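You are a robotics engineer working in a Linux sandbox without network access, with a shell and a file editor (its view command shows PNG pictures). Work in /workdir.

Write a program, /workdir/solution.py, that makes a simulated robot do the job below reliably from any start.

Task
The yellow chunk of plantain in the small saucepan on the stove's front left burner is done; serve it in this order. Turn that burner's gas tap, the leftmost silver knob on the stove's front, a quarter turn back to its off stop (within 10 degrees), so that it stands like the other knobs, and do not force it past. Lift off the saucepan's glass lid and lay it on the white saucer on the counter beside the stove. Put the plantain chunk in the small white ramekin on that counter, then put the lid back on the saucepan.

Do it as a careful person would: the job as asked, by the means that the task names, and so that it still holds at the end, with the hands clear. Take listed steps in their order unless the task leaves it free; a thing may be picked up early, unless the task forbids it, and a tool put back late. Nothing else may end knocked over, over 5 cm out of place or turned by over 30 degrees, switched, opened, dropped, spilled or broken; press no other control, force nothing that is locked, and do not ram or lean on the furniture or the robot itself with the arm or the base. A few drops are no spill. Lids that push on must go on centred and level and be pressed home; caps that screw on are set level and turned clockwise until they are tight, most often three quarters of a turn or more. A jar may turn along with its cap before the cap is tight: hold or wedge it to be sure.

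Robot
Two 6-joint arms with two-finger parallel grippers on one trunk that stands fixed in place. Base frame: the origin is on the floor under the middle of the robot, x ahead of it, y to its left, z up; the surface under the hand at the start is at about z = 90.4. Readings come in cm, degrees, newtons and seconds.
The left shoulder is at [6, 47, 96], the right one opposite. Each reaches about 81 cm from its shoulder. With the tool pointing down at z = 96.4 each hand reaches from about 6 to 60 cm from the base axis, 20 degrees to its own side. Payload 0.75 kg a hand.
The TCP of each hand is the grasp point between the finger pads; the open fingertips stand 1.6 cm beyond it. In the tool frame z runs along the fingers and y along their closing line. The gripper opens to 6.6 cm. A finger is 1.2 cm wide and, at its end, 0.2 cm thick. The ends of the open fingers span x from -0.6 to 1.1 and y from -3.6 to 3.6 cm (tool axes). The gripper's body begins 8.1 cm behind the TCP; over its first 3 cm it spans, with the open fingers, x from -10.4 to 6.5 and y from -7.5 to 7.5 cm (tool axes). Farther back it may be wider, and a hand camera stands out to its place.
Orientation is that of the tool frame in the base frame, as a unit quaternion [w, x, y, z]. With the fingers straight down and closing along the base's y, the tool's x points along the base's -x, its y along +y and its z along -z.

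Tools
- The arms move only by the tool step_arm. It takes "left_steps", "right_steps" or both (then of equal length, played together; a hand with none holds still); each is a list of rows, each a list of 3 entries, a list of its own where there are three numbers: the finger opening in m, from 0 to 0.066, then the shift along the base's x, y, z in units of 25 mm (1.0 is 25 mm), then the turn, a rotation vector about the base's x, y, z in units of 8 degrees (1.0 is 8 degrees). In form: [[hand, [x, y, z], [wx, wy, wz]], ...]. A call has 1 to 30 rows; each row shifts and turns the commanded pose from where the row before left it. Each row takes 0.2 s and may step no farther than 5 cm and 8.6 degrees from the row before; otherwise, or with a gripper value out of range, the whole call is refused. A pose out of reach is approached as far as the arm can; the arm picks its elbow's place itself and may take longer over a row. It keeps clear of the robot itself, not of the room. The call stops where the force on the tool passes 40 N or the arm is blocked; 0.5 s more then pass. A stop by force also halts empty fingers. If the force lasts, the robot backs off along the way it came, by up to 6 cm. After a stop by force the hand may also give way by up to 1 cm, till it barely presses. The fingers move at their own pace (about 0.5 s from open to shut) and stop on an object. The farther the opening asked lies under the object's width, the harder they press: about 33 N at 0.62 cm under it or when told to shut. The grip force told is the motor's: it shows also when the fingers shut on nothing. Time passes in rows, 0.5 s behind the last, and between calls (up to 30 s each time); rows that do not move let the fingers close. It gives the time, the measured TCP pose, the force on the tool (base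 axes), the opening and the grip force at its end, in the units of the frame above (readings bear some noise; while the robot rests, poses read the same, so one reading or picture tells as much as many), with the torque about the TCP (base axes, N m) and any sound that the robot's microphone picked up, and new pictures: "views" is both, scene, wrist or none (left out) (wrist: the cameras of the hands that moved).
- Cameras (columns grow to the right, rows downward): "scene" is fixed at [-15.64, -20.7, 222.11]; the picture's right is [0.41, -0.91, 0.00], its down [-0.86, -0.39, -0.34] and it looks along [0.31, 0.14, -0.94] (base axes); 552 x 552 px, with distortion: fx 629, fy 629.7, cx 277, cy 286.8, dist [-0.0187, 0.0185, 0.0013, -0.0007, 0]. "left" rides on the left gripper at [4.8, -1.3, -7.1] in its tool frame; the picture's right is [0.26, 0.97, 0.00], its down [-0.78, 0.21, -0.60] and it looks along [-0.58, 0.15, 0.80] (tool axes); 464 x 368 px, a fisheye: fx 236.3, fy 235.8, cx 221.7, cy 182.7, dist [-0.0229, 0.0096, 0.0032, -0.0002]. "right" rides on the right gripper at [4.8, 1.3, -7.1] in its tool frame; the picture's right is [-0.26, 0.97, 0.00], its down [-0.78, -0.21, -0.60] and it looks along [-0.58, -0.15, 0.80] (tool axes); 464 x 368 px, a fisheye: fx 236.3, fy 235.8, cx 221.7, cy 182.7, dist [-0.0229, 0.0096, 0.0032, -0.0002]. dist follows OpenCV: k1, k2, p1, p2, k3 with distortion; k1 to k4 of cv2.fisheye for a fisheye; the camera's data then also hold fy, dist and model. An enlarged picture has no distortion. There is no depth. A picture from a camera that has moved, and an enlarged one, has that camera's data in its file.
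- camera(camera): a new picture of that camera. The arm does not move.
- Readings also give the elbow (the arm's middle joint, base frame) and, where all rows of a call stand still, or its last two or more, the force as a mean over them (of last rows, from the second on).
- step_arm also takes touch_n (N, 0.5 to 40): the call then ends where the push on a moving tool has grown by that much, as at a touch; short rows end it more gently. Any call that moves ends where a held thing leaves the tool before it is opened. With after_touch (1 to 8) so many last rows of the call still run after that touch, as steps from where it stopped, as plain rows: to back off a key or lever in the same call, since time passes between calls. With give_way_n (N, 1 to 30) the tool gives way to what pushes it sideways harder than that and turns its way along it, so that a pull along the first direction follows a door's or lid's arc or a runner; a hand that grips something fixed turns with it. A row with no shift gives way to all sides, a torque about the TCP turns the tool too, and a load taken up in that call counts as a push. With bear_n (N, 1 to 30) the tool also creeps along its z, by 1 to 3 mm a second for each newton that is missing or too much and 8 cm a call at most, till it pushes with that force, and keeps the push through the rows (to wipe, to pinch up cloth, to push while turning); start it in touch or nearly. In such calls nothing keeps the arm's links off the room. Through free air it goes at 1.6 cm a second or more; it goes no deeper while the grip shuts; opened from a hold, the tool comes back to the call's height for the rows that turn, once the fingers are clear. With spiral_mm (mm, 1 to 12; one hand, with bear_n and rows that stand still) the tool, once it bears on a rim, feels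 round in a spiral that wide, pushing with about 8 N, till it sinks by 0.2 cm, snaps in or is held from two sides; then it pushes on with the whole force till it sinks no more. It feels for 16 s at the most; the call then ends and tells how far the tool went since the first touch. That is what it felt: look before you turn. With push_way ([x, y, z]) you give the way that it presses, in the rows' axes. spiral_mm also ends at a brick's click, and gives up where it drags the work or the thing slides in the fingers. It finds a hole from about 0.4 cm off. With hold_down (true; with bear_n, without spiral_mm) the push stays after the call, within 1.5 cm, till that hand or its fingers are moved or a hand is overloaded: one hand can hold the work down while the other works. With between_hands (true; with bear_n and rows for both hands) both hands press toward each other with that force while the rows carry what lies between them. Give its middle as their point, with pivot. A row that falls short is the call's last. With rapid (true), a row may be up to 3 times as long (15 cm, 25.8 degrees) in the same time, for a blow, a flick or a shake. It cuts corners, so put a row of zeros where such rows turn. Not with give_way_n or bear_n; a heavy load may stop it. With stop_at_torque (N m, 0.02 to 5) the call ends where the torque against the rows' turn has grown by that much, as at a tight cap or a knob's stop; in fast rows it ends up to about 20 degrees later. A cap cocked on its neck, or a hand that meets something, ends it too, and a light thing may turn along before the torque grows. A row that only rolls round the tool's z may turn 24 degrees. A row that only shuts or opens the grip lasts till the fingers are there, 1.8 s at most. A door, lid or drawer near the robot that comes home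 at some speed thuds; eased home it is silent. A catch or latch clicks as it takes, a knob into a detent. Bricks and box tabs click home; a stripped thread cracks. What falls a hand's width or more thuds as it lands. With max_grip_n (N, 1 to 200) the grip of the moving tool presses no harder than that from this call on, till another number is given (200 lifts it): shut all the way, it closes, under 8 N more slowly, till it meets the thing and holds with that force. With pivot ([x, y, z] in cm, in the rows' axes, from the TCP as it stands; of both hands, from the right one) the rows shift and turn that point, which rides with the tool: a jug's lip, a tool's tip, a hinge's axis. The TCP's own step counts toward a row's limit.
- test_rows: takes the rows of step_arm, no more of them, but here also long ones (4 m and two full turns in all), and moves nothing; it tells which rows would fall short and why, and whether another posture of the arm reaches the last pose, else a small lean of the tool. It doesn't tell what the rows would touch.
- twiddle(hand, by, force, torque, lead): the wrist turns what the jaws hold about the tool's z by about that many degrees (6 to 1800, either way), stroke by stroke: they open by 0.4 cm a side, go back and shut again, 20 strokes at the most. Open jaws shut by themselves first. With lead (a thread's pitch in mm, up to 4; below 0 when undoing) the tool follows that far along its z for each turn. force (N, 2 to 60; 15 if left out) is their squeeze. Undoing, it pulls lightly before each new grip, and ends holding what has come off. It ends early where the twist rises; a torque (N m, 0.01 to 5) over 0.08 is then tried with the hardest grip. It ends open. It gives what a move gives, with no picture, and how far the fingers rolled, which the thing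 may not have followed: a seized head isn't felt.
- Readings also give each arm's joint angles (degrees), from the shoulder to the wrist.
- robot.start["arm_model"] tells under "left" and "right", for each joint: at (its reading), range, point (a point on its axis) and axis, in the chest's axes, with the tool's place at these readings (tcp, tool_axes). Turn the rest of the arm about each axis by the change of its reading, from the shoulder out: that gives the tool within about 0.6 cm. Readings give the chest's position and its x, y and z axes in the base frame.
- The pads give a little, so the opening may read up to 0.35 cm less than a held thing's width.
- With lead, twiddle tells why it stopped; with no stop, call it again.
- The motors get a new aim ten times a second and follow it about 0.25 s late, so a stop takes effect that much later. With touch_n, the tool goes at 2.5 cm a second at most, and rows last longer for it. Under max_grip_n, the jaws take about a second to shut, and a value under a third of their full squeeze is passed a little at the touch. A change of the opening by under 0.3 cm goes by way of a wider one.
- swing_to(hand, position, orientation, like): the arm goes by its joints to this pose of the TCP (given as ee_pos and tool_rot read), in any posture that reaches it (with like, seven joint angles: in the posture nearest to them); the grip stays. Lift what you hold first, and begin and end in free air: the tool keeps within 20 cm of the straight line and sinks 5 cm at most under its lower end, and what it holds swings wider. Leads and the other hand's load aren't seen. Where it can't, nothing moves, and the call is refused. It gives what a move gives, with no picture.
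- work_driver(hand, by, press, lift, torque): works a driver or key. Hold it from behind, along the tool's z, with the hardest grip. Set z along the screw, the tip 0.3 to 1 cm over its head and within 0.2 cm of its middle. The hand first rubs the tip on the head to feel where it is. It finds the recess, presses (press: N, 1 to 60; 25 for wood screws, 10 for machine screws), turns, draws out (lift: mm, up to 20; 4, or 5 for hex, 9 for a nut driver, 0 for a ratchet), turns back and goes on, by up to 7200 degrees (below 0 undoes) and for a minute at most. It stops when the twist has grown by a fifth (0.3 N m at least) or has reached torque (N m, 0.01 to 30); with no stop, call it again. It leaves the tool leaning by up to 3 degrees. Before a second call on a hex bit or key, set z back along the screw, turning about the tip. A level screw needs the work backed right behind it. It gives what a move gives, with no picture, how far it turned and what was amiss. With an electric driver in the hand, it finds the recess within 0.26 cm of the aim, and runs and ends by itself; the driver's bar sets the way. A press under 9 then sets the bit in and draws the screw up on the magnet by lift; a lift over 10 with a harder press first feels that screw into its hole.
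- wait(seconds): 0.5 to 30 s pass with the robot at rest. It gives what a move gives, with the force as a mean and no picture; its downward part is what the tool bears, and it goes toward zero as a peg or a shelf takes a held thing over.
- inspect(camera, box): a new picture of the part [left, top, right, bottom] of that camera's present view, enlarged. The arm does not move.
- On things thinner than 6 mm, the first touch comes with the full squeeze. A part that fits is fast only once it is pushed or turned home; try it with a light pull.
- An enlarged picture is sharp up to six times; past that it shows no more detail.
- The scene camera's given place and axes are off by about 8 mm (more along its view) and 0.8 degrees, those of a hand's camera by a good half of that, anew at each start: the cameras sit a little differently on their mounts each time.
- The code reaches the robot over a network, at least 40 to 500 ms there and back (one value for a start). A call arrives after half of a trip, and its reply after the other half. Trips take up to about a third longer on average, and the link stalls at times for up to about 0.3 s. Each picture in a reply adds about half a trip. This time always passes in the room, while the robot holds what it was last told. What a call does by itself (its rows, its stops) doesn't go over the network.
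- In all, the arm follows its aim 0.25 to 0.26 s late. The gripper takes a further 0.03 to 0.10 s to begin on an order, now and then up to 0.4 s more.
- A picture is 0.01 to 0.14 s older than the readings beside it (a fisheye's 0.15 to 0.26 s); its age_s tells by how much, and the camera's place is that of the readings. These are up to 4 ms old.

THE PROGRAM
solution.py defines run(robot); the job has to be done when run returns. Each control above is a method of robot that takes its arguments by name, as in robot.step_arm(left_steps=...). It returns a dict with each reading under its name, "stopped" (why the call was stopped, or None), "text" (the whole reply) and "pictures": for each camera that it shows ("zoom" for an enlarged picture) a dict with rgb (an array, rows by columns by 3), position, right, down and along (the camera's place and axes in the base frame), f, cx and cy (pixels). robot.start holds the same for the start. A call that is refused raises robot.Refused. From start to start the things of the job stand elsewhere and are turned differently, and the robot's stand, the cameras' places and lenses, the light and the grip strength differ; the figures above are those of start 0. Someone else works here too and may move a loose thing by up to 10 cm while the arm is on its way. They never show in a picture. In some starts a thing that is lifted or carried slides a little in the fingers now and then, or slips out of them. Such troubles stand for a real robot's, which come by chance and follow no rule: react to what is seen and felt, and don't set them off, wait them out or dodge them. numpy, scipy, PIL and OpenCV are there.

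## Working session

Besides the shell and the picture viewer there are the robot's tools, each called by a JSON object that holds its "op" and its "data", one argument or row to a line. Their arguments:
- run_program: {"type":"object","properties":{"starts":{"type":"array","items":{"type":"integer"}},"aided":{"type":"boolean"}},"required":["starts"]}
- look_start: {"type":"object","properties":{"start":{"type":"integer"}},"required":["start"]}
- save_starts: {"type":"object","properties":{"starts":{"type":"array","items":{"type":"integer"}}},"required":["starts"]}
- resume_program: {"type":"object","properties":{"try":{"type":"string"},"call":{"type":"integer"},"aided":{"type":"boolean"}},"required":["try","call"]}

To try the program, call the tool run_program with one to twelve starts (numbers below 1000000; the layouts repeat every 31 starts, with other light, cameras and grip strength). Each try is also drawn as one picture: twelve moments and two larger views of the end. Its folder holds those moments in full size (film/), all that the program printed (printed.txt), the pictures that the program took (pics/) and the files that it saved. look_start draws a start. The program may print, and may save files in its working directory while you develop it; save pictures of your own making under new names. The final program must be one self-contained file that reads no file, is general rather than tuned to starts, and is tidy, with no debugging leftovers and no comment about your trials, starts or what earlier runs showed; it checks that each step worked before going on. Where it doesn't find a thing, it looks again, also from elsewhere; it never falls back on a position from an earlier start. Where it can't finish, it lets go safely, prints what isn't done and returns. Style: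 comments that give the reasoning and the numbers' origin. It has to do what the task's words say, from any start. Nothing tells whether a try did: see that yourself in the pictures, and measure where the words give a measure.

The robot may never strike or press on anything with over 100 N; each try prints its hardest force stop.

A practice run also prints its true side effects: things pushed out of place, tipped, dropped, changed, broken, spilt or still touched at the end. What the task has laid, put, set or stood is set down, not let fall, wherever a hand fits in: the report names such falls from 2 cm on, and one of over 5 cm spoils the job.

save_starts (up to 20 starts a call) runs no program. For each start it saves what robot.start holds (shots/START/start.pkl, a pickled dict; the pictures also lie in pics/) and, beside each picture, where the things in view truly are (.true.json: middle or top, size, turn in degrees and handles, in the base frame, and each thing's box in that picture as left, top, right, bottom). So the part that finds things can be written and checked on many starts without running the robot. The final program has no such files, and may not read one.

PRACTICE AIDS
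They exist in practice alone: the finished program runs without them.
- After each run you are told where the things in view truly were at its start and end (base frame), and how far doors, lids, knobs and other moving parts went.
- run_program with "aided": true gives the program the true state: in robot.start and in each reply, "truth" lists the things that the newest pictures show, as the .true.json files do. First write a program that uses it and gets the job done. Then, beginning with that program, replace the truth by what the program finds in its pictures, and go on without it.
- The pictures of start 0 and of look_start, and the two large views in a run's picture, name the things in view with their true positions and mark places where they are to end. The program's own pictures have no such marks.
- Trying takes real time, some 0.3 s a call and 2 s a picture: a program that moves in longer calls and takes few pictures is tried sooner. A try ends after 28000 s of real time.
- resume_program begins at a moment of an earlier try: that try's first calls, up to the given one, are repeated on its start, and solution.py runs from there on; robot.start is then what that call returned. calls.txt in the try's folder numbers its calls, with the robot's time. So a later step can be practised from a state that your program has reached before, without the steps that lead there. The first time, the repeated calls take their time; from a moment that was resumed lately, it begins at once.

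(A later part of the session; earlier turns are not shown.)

```bash
cd /workdir; ls; wc -l src/*.py; cat dev/build.sh; cat src/10_base.py src/15_shapes.py
```

```text
__pycache__
dev
pics
runs
shots
solution.py
src
start0
  214 src/10_base.py
  173 src/15_shapes.py
  179 src/20_arm.py
  183 src/30_tap.py
  483 src/40_cook.py
   18 src/90_run.py
 1250 total
#!/bin/bash
cd /workdir; cat src/*.py > dev/prog.py
if [ "$1" = dev ]; then cat dev/prog.py $2 dev/rec.py > solution.py; else python3 dev/strip.py dev/prog.py > solution.py; fi
printf '\ndef trace(*a):\n    if VERBOSE: print(*[round(float(x),2) if isinstance(x,float) else x for x in a])\nVERBOSE=True\nnp.set_printoptions(precision=2, suppress=True, linewidth=200)\n' >> dev/prog.py
python3 -m py_compile solution.py
import copy
import itertools
from collections import namedtuple

import cv2
import numpy as np
from scipy.ndimage import map_coordinates
from scipy.optimize import least_squares
from scipy.spatial.transform import Rotation

AHEAD, LEFT, UP = np.eye(3)
FINGERS_DOWN = np.diag([-1.0, 1.0, -1.0])

# Robot: from its description and from arm_model.
OPEN = 6.6            # widest opening
TIP = np.array([0.3, 0.0, 1.6])   # middle of the fingertips' end, tool frame
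HAND_LENGTH = 20.0    # wrist joint to TCP


class Failed(Exception):
    """A step could not be finished."""


# ---------------------------------------------------------------- geometry

def rot(vector):
    """Rotation matrix of a rotation vector in degrees."""
    return Rotation.from_rotvec(np.asarray(vector, float), degrees=True).as_matrix()


def rotvec(matrix):
    return Rotation.from_matrix(matrix).as_rotvec(degrees=True)


def from_quat(q):
    return Rotation.from_quat([q[1], q[2], q[3], q[0]]).as_matrix()


def norm(vector):
    return float(np.linalg.norm(vector))


def unit(vectors):
    return vectors / (np.linalg.norm(vectors, axis=-1, keepdims=True) + 1e-12)


def at_height(point, z):
    return np.array([point[0], point[1], z], float)


def apart(a, b):
    """Distance of two points as seen from above."""
    return norm(np.subtract(a[:2], b[:2]))


def tilt_of(direction):
    """Degrees between a unit vector and straight up."""
    return float(np.degrees(np.arccos(np.clip(direction[2], -1, 1))))


def slanted(tilt, heading=0.0):
    """Tool axes that lean `tilt` degrees forward of straight down, fingers closing level."""
    return rot(heading * UP) @ rot(-tilt * LEFT) @ FINGERS_DOWN


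# ---------------------------------------------------------------- pictures

class View:
    """A picture with its camera model; maps between base-frame points and pixels."""

    def __init__(self, picture):
        self.rgb = picture["rgb"]
        self.size = np.array(self.rgb.shape[1::-1])
        self.focal = np.array([picture["f"], picture.get("fy", picture["f"])])
        self.centre = np.array([picture["cx"], picture["cy"]])
        self.fisheye = picture.get("model") == "fisheye"
        k = np.asarray(picture.get("dist", np.zeros(4)), float)
        # The scene lens's tangential terms shift a pixel by under 0.5 px and are left out.
        self.poly = [k[3], k[2], k[1], k[0], 1] if self.fisheye else [k[1], k[0], 1]
        self.pos = np.array(picture["position"], float)
        u, _, v = np.linalg.svd(np.array([picture["right"], picture["down"], picture["along"]]).T)
        self.axes = u @ v
        self.tcp = None
        self.free = np.ones(self.rgb.shape[:2], np.uint8)   # 0 where the robot itself is in the picture
        self.channels = {}
        self.smooth = cv2.GaussianBlur(self.rgb.astype(np.float32), (0, 0), 0.8)
        self.grey = self.smooth.mean(2)
        self.log = np.log(self.grey + 12)   # 12 grey levels keep the grain of black parts down

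    def turned(self, turn):
        """This view if the hand were turned about its TCP by the rotation vector `turn`."""
        view, matrix = copy.copy(self), rot(turn)
        view.pos, view.axes = self.tcp + matrix @ (self.pos - self.tcp), matrix @ self.axes
        return view

    def project(self, points):
        c = (np.asarray(points, float) - self.pos) @ self.axes
        side = np.hypot(c[..., 0], c[..., 1]) + 1e-9
        t = np.arctan2(side, c[..., 2]) if self.fisheye else side / np.maximum(c[..., 2], 1e-3)
        radius = t * np.polyval(self.poly, np.minimum(t * t, 2.0))
        return self.centre + self.focal * c[..., :2] * (radius / side)[..., None]

    def ray(self, pixels):
        xy = (np.asarray(pixels, float) - self.centre) / self.focal
        t = radius = np.linalg.norm(xy, axis=-1) + 1e-9
        for _ in range(6):
            t = radius / np.polyval(self.poly, t * t)
        angle = t if self.fisheye else np.arctan(t)
        c = np.concatenate([xy * (np.sin(angle) / radius)[..., None], np.cos(angle)[..., None]], -1)
        return c @ self.axes.T

    def on_level(self, pixels, z):
        """Where the pixels' rays meet the level plane at height z."""
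        rays = self.ray(pixels)
        return self.pos + rays * ((z - self.pos[2]) / np.minimum(rays[..., 2:], -1e-3))

    def scale(self, point):
        """Pixels per cm at a point."""
        return self.focal[0] / norm(point - self.pos)

    def shows(self, pixels):
        """Which pixels lie in the picture and are not covered."""
        column, row = np.moveaxis(np.clip(pixels, 0, self.size - 1).astype(int), -1, 0)
        return np.all((pixels >= 3) & (pixels < self.size - 4), axis=-1) & (self.free[row, column] > 0)

    def cover(self, points):
        """Mark what a convex body hides."""
        hull = cv2.convexHull(np.clip(self.project(points), -2000, 2000).astype(np.int32))
        cv2.fillConvexPoly(self.free, hull, 0)
        cv2.polylines(self.free, [hull], True, 0, 7)


def sample(image, pixels):
    return map_coordinates(image, [pixels[..., 1], pixels[..., 0]], order=1, mode="nearest")


def outline_pixels(view, points, tangents):
    """Pixels of an outline's points, and the outline's normals in the picture."""
    pixels = view.project(points)
    t = unit(view.project(points + 0.01 * tangents) - pixels)
    return pixels, np.stack([t[..., 1], -t[..., 0]], -1)


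def nearest_edges(view, image, pixels, normals, reach, least, signed=True):
    """The steepest rise of `image` within `reach` pixels along each normal, to a part of a pixel."""
    steps = np.arange(-reach, reach + 0.01, 0.25)
    slope = np.gradient(sample(image, pixels[:, None] + steps[:, None] * normals[:, None]), 0.25, axis=1)
    slope = np.maximum(slope, 0) if signed else np.abs(slope)
    best, rows, near = slope.argmax(1), np.arange(len(pixels)), np.arange(-4, 5)
    weight = slope[rows[:, None], np.clip(best[:, None] + near, 0, len(steps) - 1)]
    offset = steps[best] + 0.25 * (weight @ near) / (weight.sum(1) + 1e-6)
    good = (slope[rows, best] > least) & (best > 0) & (best < len(steps) - 1)
    return pixels + offset[:, None] * normals, good


def blobs(mask, least):
    """Connected patches of a mask, each as an array of (column, row)."""
    count, labels, stats, _ = cv2.connectedComponentsWithStats(mask.astype(np.uint8))
    found = []
    for i in range(1, count):
        x, y, w, h, area = stats[i]
        if area >= least:
            found.append(np.argwhere(labels[y:y + h, x:x + w] == i)[:, ::-1] + np.array([x, y], float))
    return found


def finger_outline(width):
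    """The three straight edges of each finger that its camera sees, in the tool frame.

    They were triangulated from pictures of the fingers at several openings.
    """
    points, tangents = [], []
    for side in (-1, 1):
        y = width / 2
        for start, way, span, count, sense in (
                ((0.8, y + 0.17, 1.6), (0.21, 0.415, -1), (0.2, 2.6), 14, 1),
                ((0.8, y - 0.02, 1.6), (-1, 0, 0), (0.15, 0.85), 8, -1),
                ((-0.2, y - 0.02, 1.6), (-0.345, 0.093, -1), (0.2, 4.5), 14, -1)):
            start, way = np.array([start, way]) * [1, side, 1]
            points.append(start + np.linspace(*span, count)[:, None] * way)
            tangents.append(np.tile(way * sense * side, (count, 1)))
    return np.concatenate(points), np.concatenate(tangents)


def finger_body(width, side):
    """Points along the four long edges of one finger, in the tool frame, from its tip to 7 cm behind it."""
    back = np.linspace(0, 7, 29)
    inner, outer = 0.093 * back - 0.02, np.minimum(0.17 + 0.415 * back, 2.1)
    edges = ((0.8 + 0.1 * back, inner), (0.8 + 0.21 * back, outer),
             (-0.2 - 0.345 * back, inner), (-0.2 - 0.345 * back, outer))
    return np.concatenate([np.c_[x, side * (y + width / 2), 1.6 - back] for x, y in edges])


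def fit_mount(view, width):
    """How far a hand camera (view in the tool frame) sits off its given place, and the share of edges that fit."""
    points, tangents = finger_outline(width)
    grid = np.arange(-2.2, 2.21, 0.12)   # over four times the stated error of the mount
    shifts = np.stack(np.meshgrid(grid, grid, grid[::2]), -1).reshape(-1, 3) @ view.axes.T
    _, normals = outline_pixels(view, points, tangents)
    pixels, step = view.project(points - shifts[:, None]), 4 * normals
    contrast = sample(view.log, pixels + step) - sample(view.log, pixels - step)
    shift = shifts[np.clip(contrast, -0.3, 0.6).mean(1).argmax()]
    for reach in (6, 4, 3):
        pixels, normals = outline_pixels(view, points - shift, tangents)
        edges, good = nearest_edges(view, view.grey, pixels, normals, reach, 2.0)
        good &= view.shows(pixels)
        if good.sum() < 20:
            return shift, 0.0
        fit = least_squares(lambda s: ((view.project(points - s) - edges) * normals).sum(1)[good],
                            shift, loss="soft_l1", f_scale=0.5)
        shift = fit.x
    return shift, np.sum(np.abs(fit.fun) < 1.5) / len(points)


# ---------------------------------------------------------------- round things

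def lathe(*profile):
    """Points of a round body from (radius, height) pairs."""
    angles = np.linspace(0, 2 * np.pi, 48, endpoint=False)
    return np.concatenate([np.c_[r * np.cos(angles), r * np.sin(angles), np.full(48, z)] for r, z in profile])


def leaning(up):
    """The least rotation that takes straight up to `up`."""
    axis = np.cross(UP, up)
    return rot(np.degrees(np.arctan2(norm(axis), up[2])) * unit(axis))


# A convex piece of a thing: its points, how many of its outline to use, the picture
# channel it shows in, and whether it is lighter (1) or darker (-1) than what is round it (0: either).
Part = namedtuple("Part", "points count channel polarity")
# A thing as it was found: its place, its own up, and how well its outline shows.
Sighting = namedtuple("Sighting", "pos up score")

# Sizes were measured on enlarged pictures from the side and from above. A dish's place is the middle
# of its rim. The lid's place is where it is pinched, just under the widest part of its black knob.
LID_DEPTH = 4.65    # from there down to the edge of its skirt
LID_HEAD = lathe((1.47, 0.85), (1.86, 0.68), (2.06, 0.25), (1.99, -0.11), (1.67, -0.46), (0.95, -1.02))
LID_STEM = lathe((1.03, -0.65), (1.03, -2.35))
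LID_BAND = (lathe((6.93, -3.72)), lathe((5.93, -3.56)), lathe((5.9, -LID_DEPTH)))   # outer edge, inner edge, skirt
SHAPES = {
    "knob": (Part(LID_HEAD, 40, "grey", -1),),
    "lid": (Part(LID_HEAD, 40, "grey", -1), Part(LID_STEM, 24, "grey", -1),
            Part(LID_BAND[0], 48, "grey", 0), Part(LID_BAND[1], 48, "grey", 0)),
    "saucepan": (Part(lathe((6.8, 0)), 64, "grey", 0),),
    "saucer": (Part(lathe((7.0, 0)), 64, "white", 1),),
    "ramekin": (Part(lathe((4.85, 0)), 64, "white", 1),),
}


def channel(view, name):
    """A picture in which a kind of thing stands out; logarithms make it the same in any light."""
    if name not in view.channels:
        r, _, b = np.moveaxis(np.log(view.smooth + 12), 2, 0)
        view.channels[name] = {"grey": view.log, "white": 2 * b - r}[name]
    return view.channels[name]


def silhouette(view, points, count):
    """Evenly spaced points round a convex body as the view sees it, with normals that point into it."""
    pixels = view.project(points)
    hull = cv2.convexHull(pixels.astype(np.float32), returnPoints=False).ravel()
    hull = np.r_[hull, hull[0]]
    length = np.r_[0, np.cumsum(np.linalg.norm(np.diff(pixels[hull], axis=0), axis=1))]
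    at = (np.arange(count) + 0.5) / count * length[-1]
    outline = np.stack([np.interp(at, length, column) for column in points[hull].T], 1)
    around = view.project(outline)
    along = unit(np.roll(around, -1, 0) - np.roll(around, 1, 0))
    normals = np.stack([along[:, 1], -along[:, 0]], 1)
    return outline, normals * np.sign(((around.mean(0) - around) * normals).sum())


def outlines(view, shape, pos, turn):
    """Each part with its silhouette, less what the shape's black parts hide or run into."""
    black = [(part, cv2.convexHull(view.project(pos + part.points @ turn.T).astype(np.float32)))
             for part in shape if part.polarity < 0]
    for part in shape:
        outline, normals = silhouette(view, pos + part.points @ turn.T, part.count)
        free = [all(other is part or cv2.pointPolygonTest(hull, tuple(pixel), True) < -2 for other, hull in black)
                for pixel in view.project(outline)]
        yield part, outline[free], normals[free]


def contrast(view, shape, pos, up, shifts, blur):
    """How well the shape's outline shows (up to 1) at each of the shifted places, to within `blur` cm.

    What counts is that the picture changes across the outline and not along it.
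    A speckled counter thus scores near 0, and a faint rim behind glass still scores well.
    """
    gap = max(1.5, blur * view.scale(pos))
    total, counted = np.zeros(len(shifts)), np.zeros(len(shifts))
    for part, outline, normals in outlines(view, shape, pos, leaning(up)):
        pixels, image = view.project(outline + shifts[:, None]), channel(view, part.channel)
        across, along = (sample(image, pixels + gap * way) - sample(image, pixels - gap * way)
                         for way in (normals, normals[:, ::-1] * [1, -1]))
        across = across * part.polarity if part.polarity else np.abs(across)
        fit = (np.maximum(across, 0) - 1.5 * np.abs(along)) / (np.abs(across) + 1.5 * np.abs(along) + 0.02)   # 0.02: the grain
        seen = view.shows(pixels)
        total += (np.maximum(fit, -0.5) * seen).sum(1)
        counted += 0.3 * len(outline) + 0.7 * seen.sum(1)   # what is hidden counts a little against a place
    return total / counted


def refine(view, shape, pos, up, prior, doubts):
    """Fit place and lean of a shape to the edges next to its outline."""
    x = np.r_[pos, rotvec(leaning(up))[:2]]
    for reach in (0.5, 0.3, 0.2, 0.15):   # cm
        turn, terms = rot([x[3], x[4], 0]), []
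        for part, outline, normals in outlines(view, shape, x[:3], turn):
            pixels = view.project(outline)
            edges, good = nearest_edges(view, channel(view, part.channel), pixels, normals * (part.polarity or 1),
                                        max(2.0, reach * view.scale(x[:3])), 0.015, part.polarity != 0)
            terms.append(np.c_[(outline - x[:3]) @ turn, edges, normals][good & view.shows(pixels)])
        terms = np.concatenate(terms)
        tolerance = max(0.8, 0.06 * view.scale(x[:3]))   # pixels; the models are good to 0.06 cm
        weight = min(1.0, np.sqrt(16 / max(len(terms), 1)))   # neighbouring edge points err together

        def misfit(y):
            pixels = view.project(y[:3] + terms[:, :3] @ rot([y[3], y[4], 0]).T)
            off = ((pixels - terms[:, 3:5]) * terms[:, 5:]).sum(1) / tolerance
            return np.r_[weight * np.sign(off) * np.sqrt(np.log1p(off ** 2)), (y - prior) / doubts]   # stray edges count little

        x = least_squares(misfit, x, max_nfev=15).x
    return x[:3], rot([x[3], x[4], 0]) @ UP


def leans_round(up, most):
    """`up` and directions all round it, at most 7 degrees apart, out to `most` degrees."""
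    rings = int(np.ceil(most / 7)) if most > 2 else 0   # the fit itself gets over 2 degrees
    return [up] + [leaning(up) @ rot(60 * k / ring * UP) @ rot(most * ring / rings * LEFT) @ UP
                   for ring in range(1, rings + 1) for k in range(6 * ring)]


def matches(view, name, guess, radius, height_doubt, lean_doubt, up=UP):
    """The five best matches of a thing within `radius` of `guess`, the best first: a coarse search, then fits."""
    shape, step = SHAPES[name], float(np.clip(radius / 15, 0.15, 0.35))
    grid = np.arange(-radius, radius + 1e-6, step)
    heights = np.arange(-round(height_doubt / 0.5), round(height_doubt / 0.5) + 1) * 0.5
    shifts = np.stack(np.meshgrid(grid, grid, heights), -1).reshape(-1, 3)
    shifts = shifts[np.hypot(shifts[:, 0], shifts[:, 1]) <= radius + 1e-6]
    ups, batches = leans_round(up, lean_doubt), np.array_split(shifts, len(shifts) // 5000 + 1)
    table = np.array([np.concatenate([contrast(view, shape, guess, its_up, batch, step) for batch in batches])
                      for its_up in ups])
    scores = table.max(0)
    prior = np.r_[guess, rotvec(leaning(up))[:2]]
    doubts = np.array([radius, radius, height_doubt, lean_doubt, lean_doubt])
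    found = []
    for _ in range(5):
        best = scores.argmax()
        scores[np.linalg.norm(shifts - shifts[best], axis=1) < 3.3 * step] = -1
        pos, its_up = refine(view, shape, guess + shifts[best], ups[table[:, best].argmax()], prior, doubts)
        found.append(Sighting(pos, its_up, contrast(view, shape, pos, its_up, np.zeros((1, 3)), 0.1)[0]))
    return sorted(found, key=lambda sighting: -sighting.score)


def spot_fallen_lid(view, guess, radius, height_doubt):
    """The best match of the lid at any lean up to 35 degrees. Its knob looks much the same at all of them."""
    knobs = matches(view, "knob", guess, radius, height_doubt, 0.1)
    return max((matches(view, "lid", knob.pos, 1.2, 1.2, 35.0)[0] for knob in knobs), key=lambda lid: lid.score)


def cover_lid(view, lid):
    """Mark what the knob and the steel band of a held lid hide; the glass can be seen through."""
    turn = leaning(lid.up)
    for part in (LID_HEAD, LID_STEM):
        view.cover(lid.pos + part @ turn.T)
    band = lid.pos + np.array(LID_BAND) @ turn.T
    for i in range(0, 48, 2):
        view.cover(band[:, [i - 2, i - 1, i]].reshape(-1, 3))


def spot_plantain(view, guess, radius):
    """The yellow patch of the chunk's size that is nearest to `guess`, as a point at that height, or None.

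    Its top has a yellowness of 0.4 or more in dim and in glaring light; its images in the steel stay under 0.28.
    It shows 9 to 16 square cm, give or take an error in the guessed height.
    """
    r, g, b = np.moveaxis(view.smooth, 2, 0)
    yellowness = (np.minimum(r, g) - b - 0.5 * (r - g)) / (g + 25)
    found = []
    for blob in blobs(yellowness > 0.3, 20):
        point = view.on_level(blob.mean(0), guess[2])
        area, slimness = len(blob) / view.scale(point) ** 2, np.linalg.cond(np.cov(blob.T))
        trace("patch", point, float(area), float(slimness))
        if 3 < area < 32 and slimness < 6 and apart(point, guess) < radius:
            found.append(point)
    return min(found, key=lambda point: apart(point, guess), default=None)
```

```bash
cd /workdir; cat src/20_arm.py src/30_tap.py
```

```text
# ---------------------------------------------------------------- arm

FULL_STRETCH = 59.7   # wrist from shoulder; upper arm and forearm make 60.6 cm
LEAST_TILT = 8        # degrees off straight down; it takes the hand's body back from what stands behind
MOST_TILT = 56        # any flatter, and the hand's camera hangs as low as the dishes


class Arm:
    """One arm with its camera.

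    Places are kept in this arm's own readings, so its errors of place cancel out.
    `skew` turns the tool's read axes into its true ones. It is learnt from the pictures
    and kept in the tool frame, since most of it is a roll of the wrist.
    """

    def __init__(self, robot, side):
        self.robot, self.side, self.reading = robot, side, robot.start
        self.shoulder = np.array(robot.start["chest position"]) + robot.start["arm_model"][side]["point"][1]
        self.home = self.pos
        self.opening = OPEN
        self.skew = np.eye(3)
        view = View(robot.start["pictures"][side])
        self.mount_pos = self.read_axes.T @ (view.pos - self.pos)
        self.mount_axes = self.read_axes.T @ view.axes
        self.calibrated = False

    @property
    def pos(self):
        return np.array(self.reading[self.side + "_ee_pos"])

    @property
    def read_axes(self):
        return from_quat(self.reading[self.side + "_tool_rot"])

    @property
    def axes(self):
        return self.read_axes @ self.skew

    @property
    def width(self):
        return self.reading[self.side + "_grip_width"]

    def outward(self, point):
        """The level direction from the shoulder to a point."""
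        return unit(at_height(point - self.shoulder, 0))

    def facing(self, point, tilt):
        """Tool axes that lean by `tilt` in the upright plane through the shoulder and `point`."""
        x, y, _ = self.outward(point)
        return slanted(tilt, np.degrees(np.arctan2(y, x)))

    def stretch(self, pos, axes):
        """How far the wrist is from the shoulder in a pose."""
        return norm(pos - HAND_LENGTH * axes[:, 2] - self.shoulder)

    def in_reach(self, pos, axes):
        """`pos`, drawn level toward the shoulder as far as the wrist's reach asks.

        Near full stretch the joints' friction reads as almost the 40 N that stop a move.
        So the last 3 cm are used only where the hand is tilted far already.
        """
        reach = np.interp(tilt_of(-axes[:, 2]), (20, 45), (56.5, 59.0))
        wrist = pos - HAND_LENGTH * axes[:, 2] - self.shoulder
        excess = norm(wrist[:2]) - np.sqrt(max(reach ** 2 - wrist[2] ** 2, 0))
        return pos - max(excess, 0) * unit(at_height(wrist, 0))

    def reaches(self, pos, axes):
        return apart(pos, self.in_reach(pos, axes)) == 0

    def tilt_for(self, *points):
        """The least tilt at which the TCP reaches all the points; else infinity."""
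        return next((tilt for tilt in range(LEAST_TILT, MOST_TILT + 1)
                     if all(self.reaches(point, self.facing(point, tilt)) for point in points)), np.inf)

    def aim_tips(self, tips, least=LEAST_TILT, lean=0.0, roll=0.0):
        """The pose that puts the fingertips at a point, tilted by `least` or as much more as the reach asks.

        The hand also leans sideways by `lean`, and is rolled about its fingers by `roll`.
        """
        for tilt in range(least, MOST_TILT + 1):
            axes = rot(lean * self.outward(tips)) @ self.facing(tips, tilt) @ rot(roll * UP)
            if self.reaches(tips - axes @ TIP, axes):
                break
        return self.in_reach(tips - axes @ TIP, axes), axes

    def learn_skew(self, turn):
        """Take in that the hand is truly turned by `turn` (base axes) from where it was believed."""
        self.skew = self.read_axes.T @ rot(turn) @ self.axes

    def level_by(self, sighting):
        """Learn the skew from a thing known to be level; returns where it then is."""
        turn = leaning(sighting.up).T
        self.learn_skew(rotvec(turn))
        return self.pos + turn @ (sighting.pos - self.pos)

    def play(self, shifts, turns, **options):
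        """Play rows (cm, degrees); returns why they were stopped, or None."""
        rows = [[self.opening / 100, (np.asarray(s) / 2.5).tolist(), (np.asarray(t) / 8).tolist()]
                for s, t in zip(shifts, turns)]
        for first in range(0, len(rows), 30):
            self.reading = self.robot.step_arm(**{self.side + "_steps": rows[first:first + 30]}, **options)
            if self.reading["stopped"]:
                return self.reading["stopped"]
        return None

    def shift(self, shift, turn=(0, 0, 0), pace=2.5, **options):
        """Move by a given amount, at most `pace` cm and three times as many degrees a row, easing in and out."""
        count = max(1, int(np.ceil(max(norm(shift) / pace, norm(turn) / min(3 * pace, 7.5)))))
        share = np.ones(count) if count < 3 else np.r_[0.4, np.ones(count - 1), 0.5, 0.2]
        share = share[:, None] / share.sum()
        return self.play(share * np.asarray(shift), share * np.asarray(turn), **options)

    def go(self, pos, axes=None, pace=2.5, within=None):
        """Move through free air to a true pose; with `within` (cm), take out the lag of the soft joints."""
        axes = self.axes if axes is None else axes
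        for _ in range(4 if within else 1):
            stopped = self.shift(pos - self.pos, rotvec(axes @ self.axes.T), pace)
            if stopped:
                raise Failed(f"the {self.side} arm was stopped: {stopped}")
            if not within or (norm(pos - self.pos) < within and norm(rotvec(axes @ self.axes.T)) < 1.2):
                break

    def close_in(self, pos, axes=None, pace=0.5):
        """The last stretch, where the fingers may meet something: one move and one small correction.

        Repeated corrections would wind the soft joints up against whatever they touch.
        Returns whether the way was free.
        """
        turn = np.zeros(3) if axes is None else rotvec(axes @ self.axes.T)
        if self.shift(pos - self.pos, turn, pace):
            return False
        miss = pos - self.pos
        if norm(miss) > 0.2 and self.shift(miss * min(1.0, 0.35 / norm(miss)), pace=pace):
            return False
        return norm(pos - self.pos) < 0.8

    def grip(self, opening, **options):
        """Set the opening and wait for the fingers; returns the width they reach."""
        self.opening = float(np.clip(opening, 0, OPEN))
        self.play(np.zeros((3, 3)), np.zeros((3, 3)), **options)
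        return self.width

    def lower(self, rows):
        """Let the hand sink, for so many rows' time and 8 cm at most, till its load rests on something."""
        self.play(np.zeros((rows, 3)), np.zeros((rows, 3)), bear_n=2, push_way=[0, 0, -1])

    def rise(self, height):
        """Draw the hand straight up.

        Drawn back along its fingers instead, it would first move level, until the joints' friction
        is taken up, and drag what it has just let go of.
        """
        self.shift(min(height, 4.0) * UP, pace=1.0)
        if height > 4.0:
            self.go(self.in_reach(self.pos + (height - 3.0) * UP, self.axes), pace=1.5)

    def look(self):
        """A picture of the hand camera, placed by the readings, the found mount and the skew."""
        view = View(self.robot.camera(camera=self.side)["pictures"][self.side])
        view.tcp = self.pos
        view.pos, view.axes = self.pos + self.axes @ self.mount_pos, self.axes @ self.mount_axes
        view.free = cv2.circle(0 * view.free, tuple(int(c) for c in view.centre), 245, 1, -1)   # the lens's image circle
        for side in (-1, 1):
            view.cover(self.pos + finger_body(self.width, side) @ self.axes.T)
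        return view

    def calibrate(self):
        """Find the camera's true place on the hand from the open fingers; needs a light background."""
        if not self.calibrated:
            box = [100, 60, 340, 300]   # holds both fingertips wherever the camera sits
            view = View(self.robot.inspect(camera=self.side, box=box)["pictures"]["zoom"])
            view.pos, view.axes = self.mount_pos, self.mount_axes
            shift, share = fit_mount(view, self.width)
            trace("mount", self.side, shift, share)
            if share > 0.6:
                self.mount_pos, self.calibrated = self.mount_pos + shift, True
        return self.calibrated


# ---------------------------------------------------------------- gas tap

# The stove's front panel leans back 10 degrees. Columns: out of it, to the left, up along it.
PANEL = np.array([[-0.985, 0, 0.174], [0, 1, 0], [0.174, 0, 0.985]]).T
PANEL_OUT = PANEL[:, 0]
# Measured sizes of the stove, from the point where the tap's axis meets the panel (PANEL axes).
TAP_HEIGHT = 85.2                             # that point above the floor
POINTER = np.array([2.55, 0.0, 1.32])         # middle of a knob's red mark when it is off
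NEXT_KNOB = np.array([0.0, -7.5, 0.0])        # the knob to its right
SPARK = np.array([0.4, 6.4, -0.17])           # middle of the black spark button
BAR_DEPTH = 1.8    # fingertips here lie between the skirt (0.8) and the bar's face (2.55)
TAP_TILT = 40      # any flatter and the hand nears the robot's own deck, 2 cm under the knobs


def red_marks(view):
    """Middle and direction of each red pointer.

    Its redness is 0.4 or more even when blurred; the counter's brown specks have more green than blue.
    """
    r, g, b = np.moveaxis(view.smooth, 2, 0)
    mask = (r - np.maximum(g, b) > 0.28 * (view.grey + 10)) & (np.abs(g - b) < 0.3 * (r - g))
    marks = []
    for blob in blobs(mask, 4):
        spread, ways = np.linalg.eigh(np.cov(blob.T))
        if spread[1] > 2.5 * spread[0]:
            marks.append((blob.mean(0), ways[:, 1], len(blob)))
    return sorted(marks, key=lambda mark: -mark[2])[:10]


def dark_spots(view):
    """Middles of compact dark spots with a light surround."""
    surround = cv2.morphologyEx(view.grey, cv2.MORPH_CLOSE, np.ones((37, 37)))   # wider than the button ever looks
    return [blob.mean(0) for blob in blobs(view.grey < 0.5 * surround, 30)
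            if len(blob) > 0.6 * np.prod(np.ptp(blob, axis=0) + 1) and np.linalg.cond(np.cov(blob.T)) < 3]


def tap_landmarks(pivot, angle):
    """The tap's pointer, a point just beyond it, the spark button and the next knob's pointer."""
    turn = rot([-angle, 0, 0])
    return pivot + np.array([turn @ POINTER, turn @ (POINTER + 0.1 * UP), SPARK, POINTER + NEXT_KNOB]) @ PANEL.T


def see_tap(arm, pivot=None, angle=90.0, doubt=3.0):
    """Fit the tap's place and angle, and the hand's skew, to the pointers and the spark button.

    The tap is the knob between the button and the next knob. `doubt` (cm) is how far
    `pivot` may be off; once it is small, a finger may hide one of the two neighbours.
    Returns (pivot, angle) or None.
    """
    view = arm.look()
    marks, spots = red_marks(view), dark_spots(view)
    skew = rotvec(arm.axes @ arm.read_axes.T)
    best_cost, best = 14.0, None
    for mark, way, _ in marks:
        guess = pivot
        if pivot is None:
            guess = view.on_level(mark, TAP_HEIGHT + 0.4) - tap_landmarks(np.zeros(3), angle)[0]
        expected = view.project(tap_landmarks(guess, angle))
        leeway = 3.0 * view.scale(guess)   # under half the distance between knobs
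        if norm(expected[0] - mark) > leeway * max(1.0, doubt):
            continue
        expected += mark - expected[0]
        hidden = [None] if doubt < 1 else []
        for spot, other in itertools.product([s for s in spots if norm(s - expected[2]) < leeway] + hidden,
                                             [m for m, _, _ in marks if norm(m - expected[3]) < leeway] + hidden):
            pairs = [(i, pixel) for i, pixel in ((0, mark), (2, spot), (3, other)) if pixel is not None]
            if len(pairs) < 2:
                continue

            def misfit(x):
                # Each term is divided by its expected error, in pixels, degrees or cm.
                pixels = view.turned(x[3:6]).project(tap_landmarks(x[:3], x[6]))
                along = unit(pixels[1] - pixels[0])
                return np.r_[np.ravel([pixels[i] - pixel for i, pixel in pairs]) / 0.6,
                             np.degrees(along[0] * way[1] - along[1] * way[0]) / 2.5,
                             (x[:3] - guess) / doubt, x[2] - TAP_HEIGHT,
                             (x[3:6] + skew) / 4.0, x[3:6] / (1.0 + 2 * doubt), (x[6] - angle) / 45]

            fit = least_squares(misfit, np.r_[guess, 0, 0, 0, angle])
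            cost = fit.cost + 6 * (3 - len(pairs))
            if cost < best_cost:
                best_cost, best = cost, fit.x
    trace("tap", best, best_cost, len(marks), len(spots))
    if best is None:
        return None
    arm.learn_skew(best[3:6])
    return best[:3], best[6]


def tap_pose(pivot, tips, roll=0.0, back=0.0):
    """TCP and axes that put the fingertips at `tips` (PANEL axes), all turned by `roll` about the tap's axis."""
    turn = rot(roll * PANEL_OUT)
    axes = turn @ slanted(TAP_TILT)
    return pivot + turn @ PANEL @ tips - axes @ (TIP + [0, 0, back]), axes


def find_tap(arm, guess):
    """Look at the stove's front from well back, at the guessed place and to both sides, then from closer by."""
    arm.grip(OPEN)
    arm.go(at_height(arm.pos, max(arm.pos[2], 110.0)))
    arm.go(at_height(tap_pose(guess, [BAR_DEPTH, 0, 0], back=13.0)[0], 110.0), slanted(25))
    for sideways in (0, 6, -6, 14):
        arm.go(*tap_pose(guess, [BAR_DEPTH, sideways, 0], back=13.0))   # the guess may be 5 cm off
        seen = see_tap(arm)
        if seen:
            break
    else:
        raise Failed("the gas tap was not found")
    pivot, angle = seen
    for back in (8.0, 6.0, 10.0):
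        arm.go(*tap_pose(pivot, [BAR_DEPTH, 0, 0], back=back))
        if arm.calibrate():
            seen = see_tap(arm, pivot, angle, 2.0)
            if seen:
                return seen
    raise Failed("the gas tap was not recognised from close by")


def reach_tap(arm, pivot, angle, tips, roll):
    """Bring the fingertips to `tips`, checking by sight on the way. Returns the pivot and whether they got there."""
    for back in (3.5, 1.8):
        arm.go(*tap_pose(pivot, tips, roll, back), pace=1.5, within=0.3)
        pivot, angle = see_tap(arm, pivot, angle, 0.5) or (pivot, angle)
    return pivot, arm.close_in(*tap_pose(pivot, tips, roll))


def tip_tap(arm, pivot, angle):
    """Press the bar's right end down with shut fingers, which turns the tap by about 60 degrees.

    A pinch on the level bar would need the hand on its side, where the deck is in the way.
    """
    tips = rot([90 - angle, 0, 0]) @ [BAR_DEPTH, -1.4, 1.6]   # 0.7 clear of the bar, 0.7 in from its end
    arm.grip(0)
    pivot, there = reach_tap(arm, pivot, angle, tips, 0)
    if there:
        stroke = tap_pose(pivot, [BAR_DEPTH - 0.1, -1.3, -0.7])[0] - arm.pos
        arm.shift(stroke, pace=0.3)
        arm.shift(PANEL @ [0.3, -0.4, 0.3], pace=0.5)   # off the bar before drawing back
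    arm.shift(-5.0 * arm.axes[:, 2], pace=1.0)
    return pivot


def twist_tap(arm, pivot, angle):
    """Pinch the bar's upper half and swing the hand about the tap's axis until the bar stands upright."""
    roll = float(np.clip(angle, 0, 35))   # farther round, the hand's side nears the deck
    arm.grip(3.4)
    tips = rot([roll - angle, 0, 0]) @ [BAR_DEPTH - 0.1, 0, 0.9]   # near the axis the narrow tips get no leverage
    pivot, there = reach_tap(arm, pivot, angle, tips, roll)
    trace("there", there, arm.pos - tap_pose(pivot, tips, roll)[0], arm.width)
    if there and 0.5 < arm.grip(0, max_grip_n=15) < 2.0:   # the bar is 0.9 thick
        # 8 degrees more are 0.2 cm at the fingertips. That takes up the play of the
        # soft joints, and leaves the stop with less than a light finger's push.
        arm.shift(np.zeros(3), -(roll + 8) * PANEL_OUT, pace=1.0, pivot=(pivot - arm.pos).tolist())
    trace("twist", arm.width)
    arm.grip(3.0)
    arm.shift(-5.0 * arm.axes[:, 2], pace=1.0)
    return pivot


def turn_off_tap(arm, guess):
    """Turn the tap off and see that it is; returns where its axis meets the panel."""
    pivot, angle = find_tap(arm, guess)
    for _ in range(6):
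        if angle < 5:   # half of the 10 degrees allowed; the sight is good to about 2
            break
        pivot = (tip_tap if angle > 55 else twist_tap)(arm, pivot, angle)
        expected = 35.0 if angle > 55 else 0.0
        arm.grip(OPEN)
        for back in (5.0, 8.0, 6.5):
            arm.go(*tap_pose(pivot, [BAR_DEPTH, 0, 0], back=back))
            seen = see_tap(arm, pivot, expected, 0.5)
            if seen:
                pivot, angle = seen
                break
        else:
            raise Failed("the gas tap could not be seen after turning it")
    arm.go(*tap_pose(pivot, [BAR_DEPTH, 0, 0], back=12.0))
    arm.go(at_height(arm.pos, 112.0), slanted(25))
    if angle > 9:
        raise Failed(f"the gas tap still stands at {angle:.0f} degrees")
    return pivot
```

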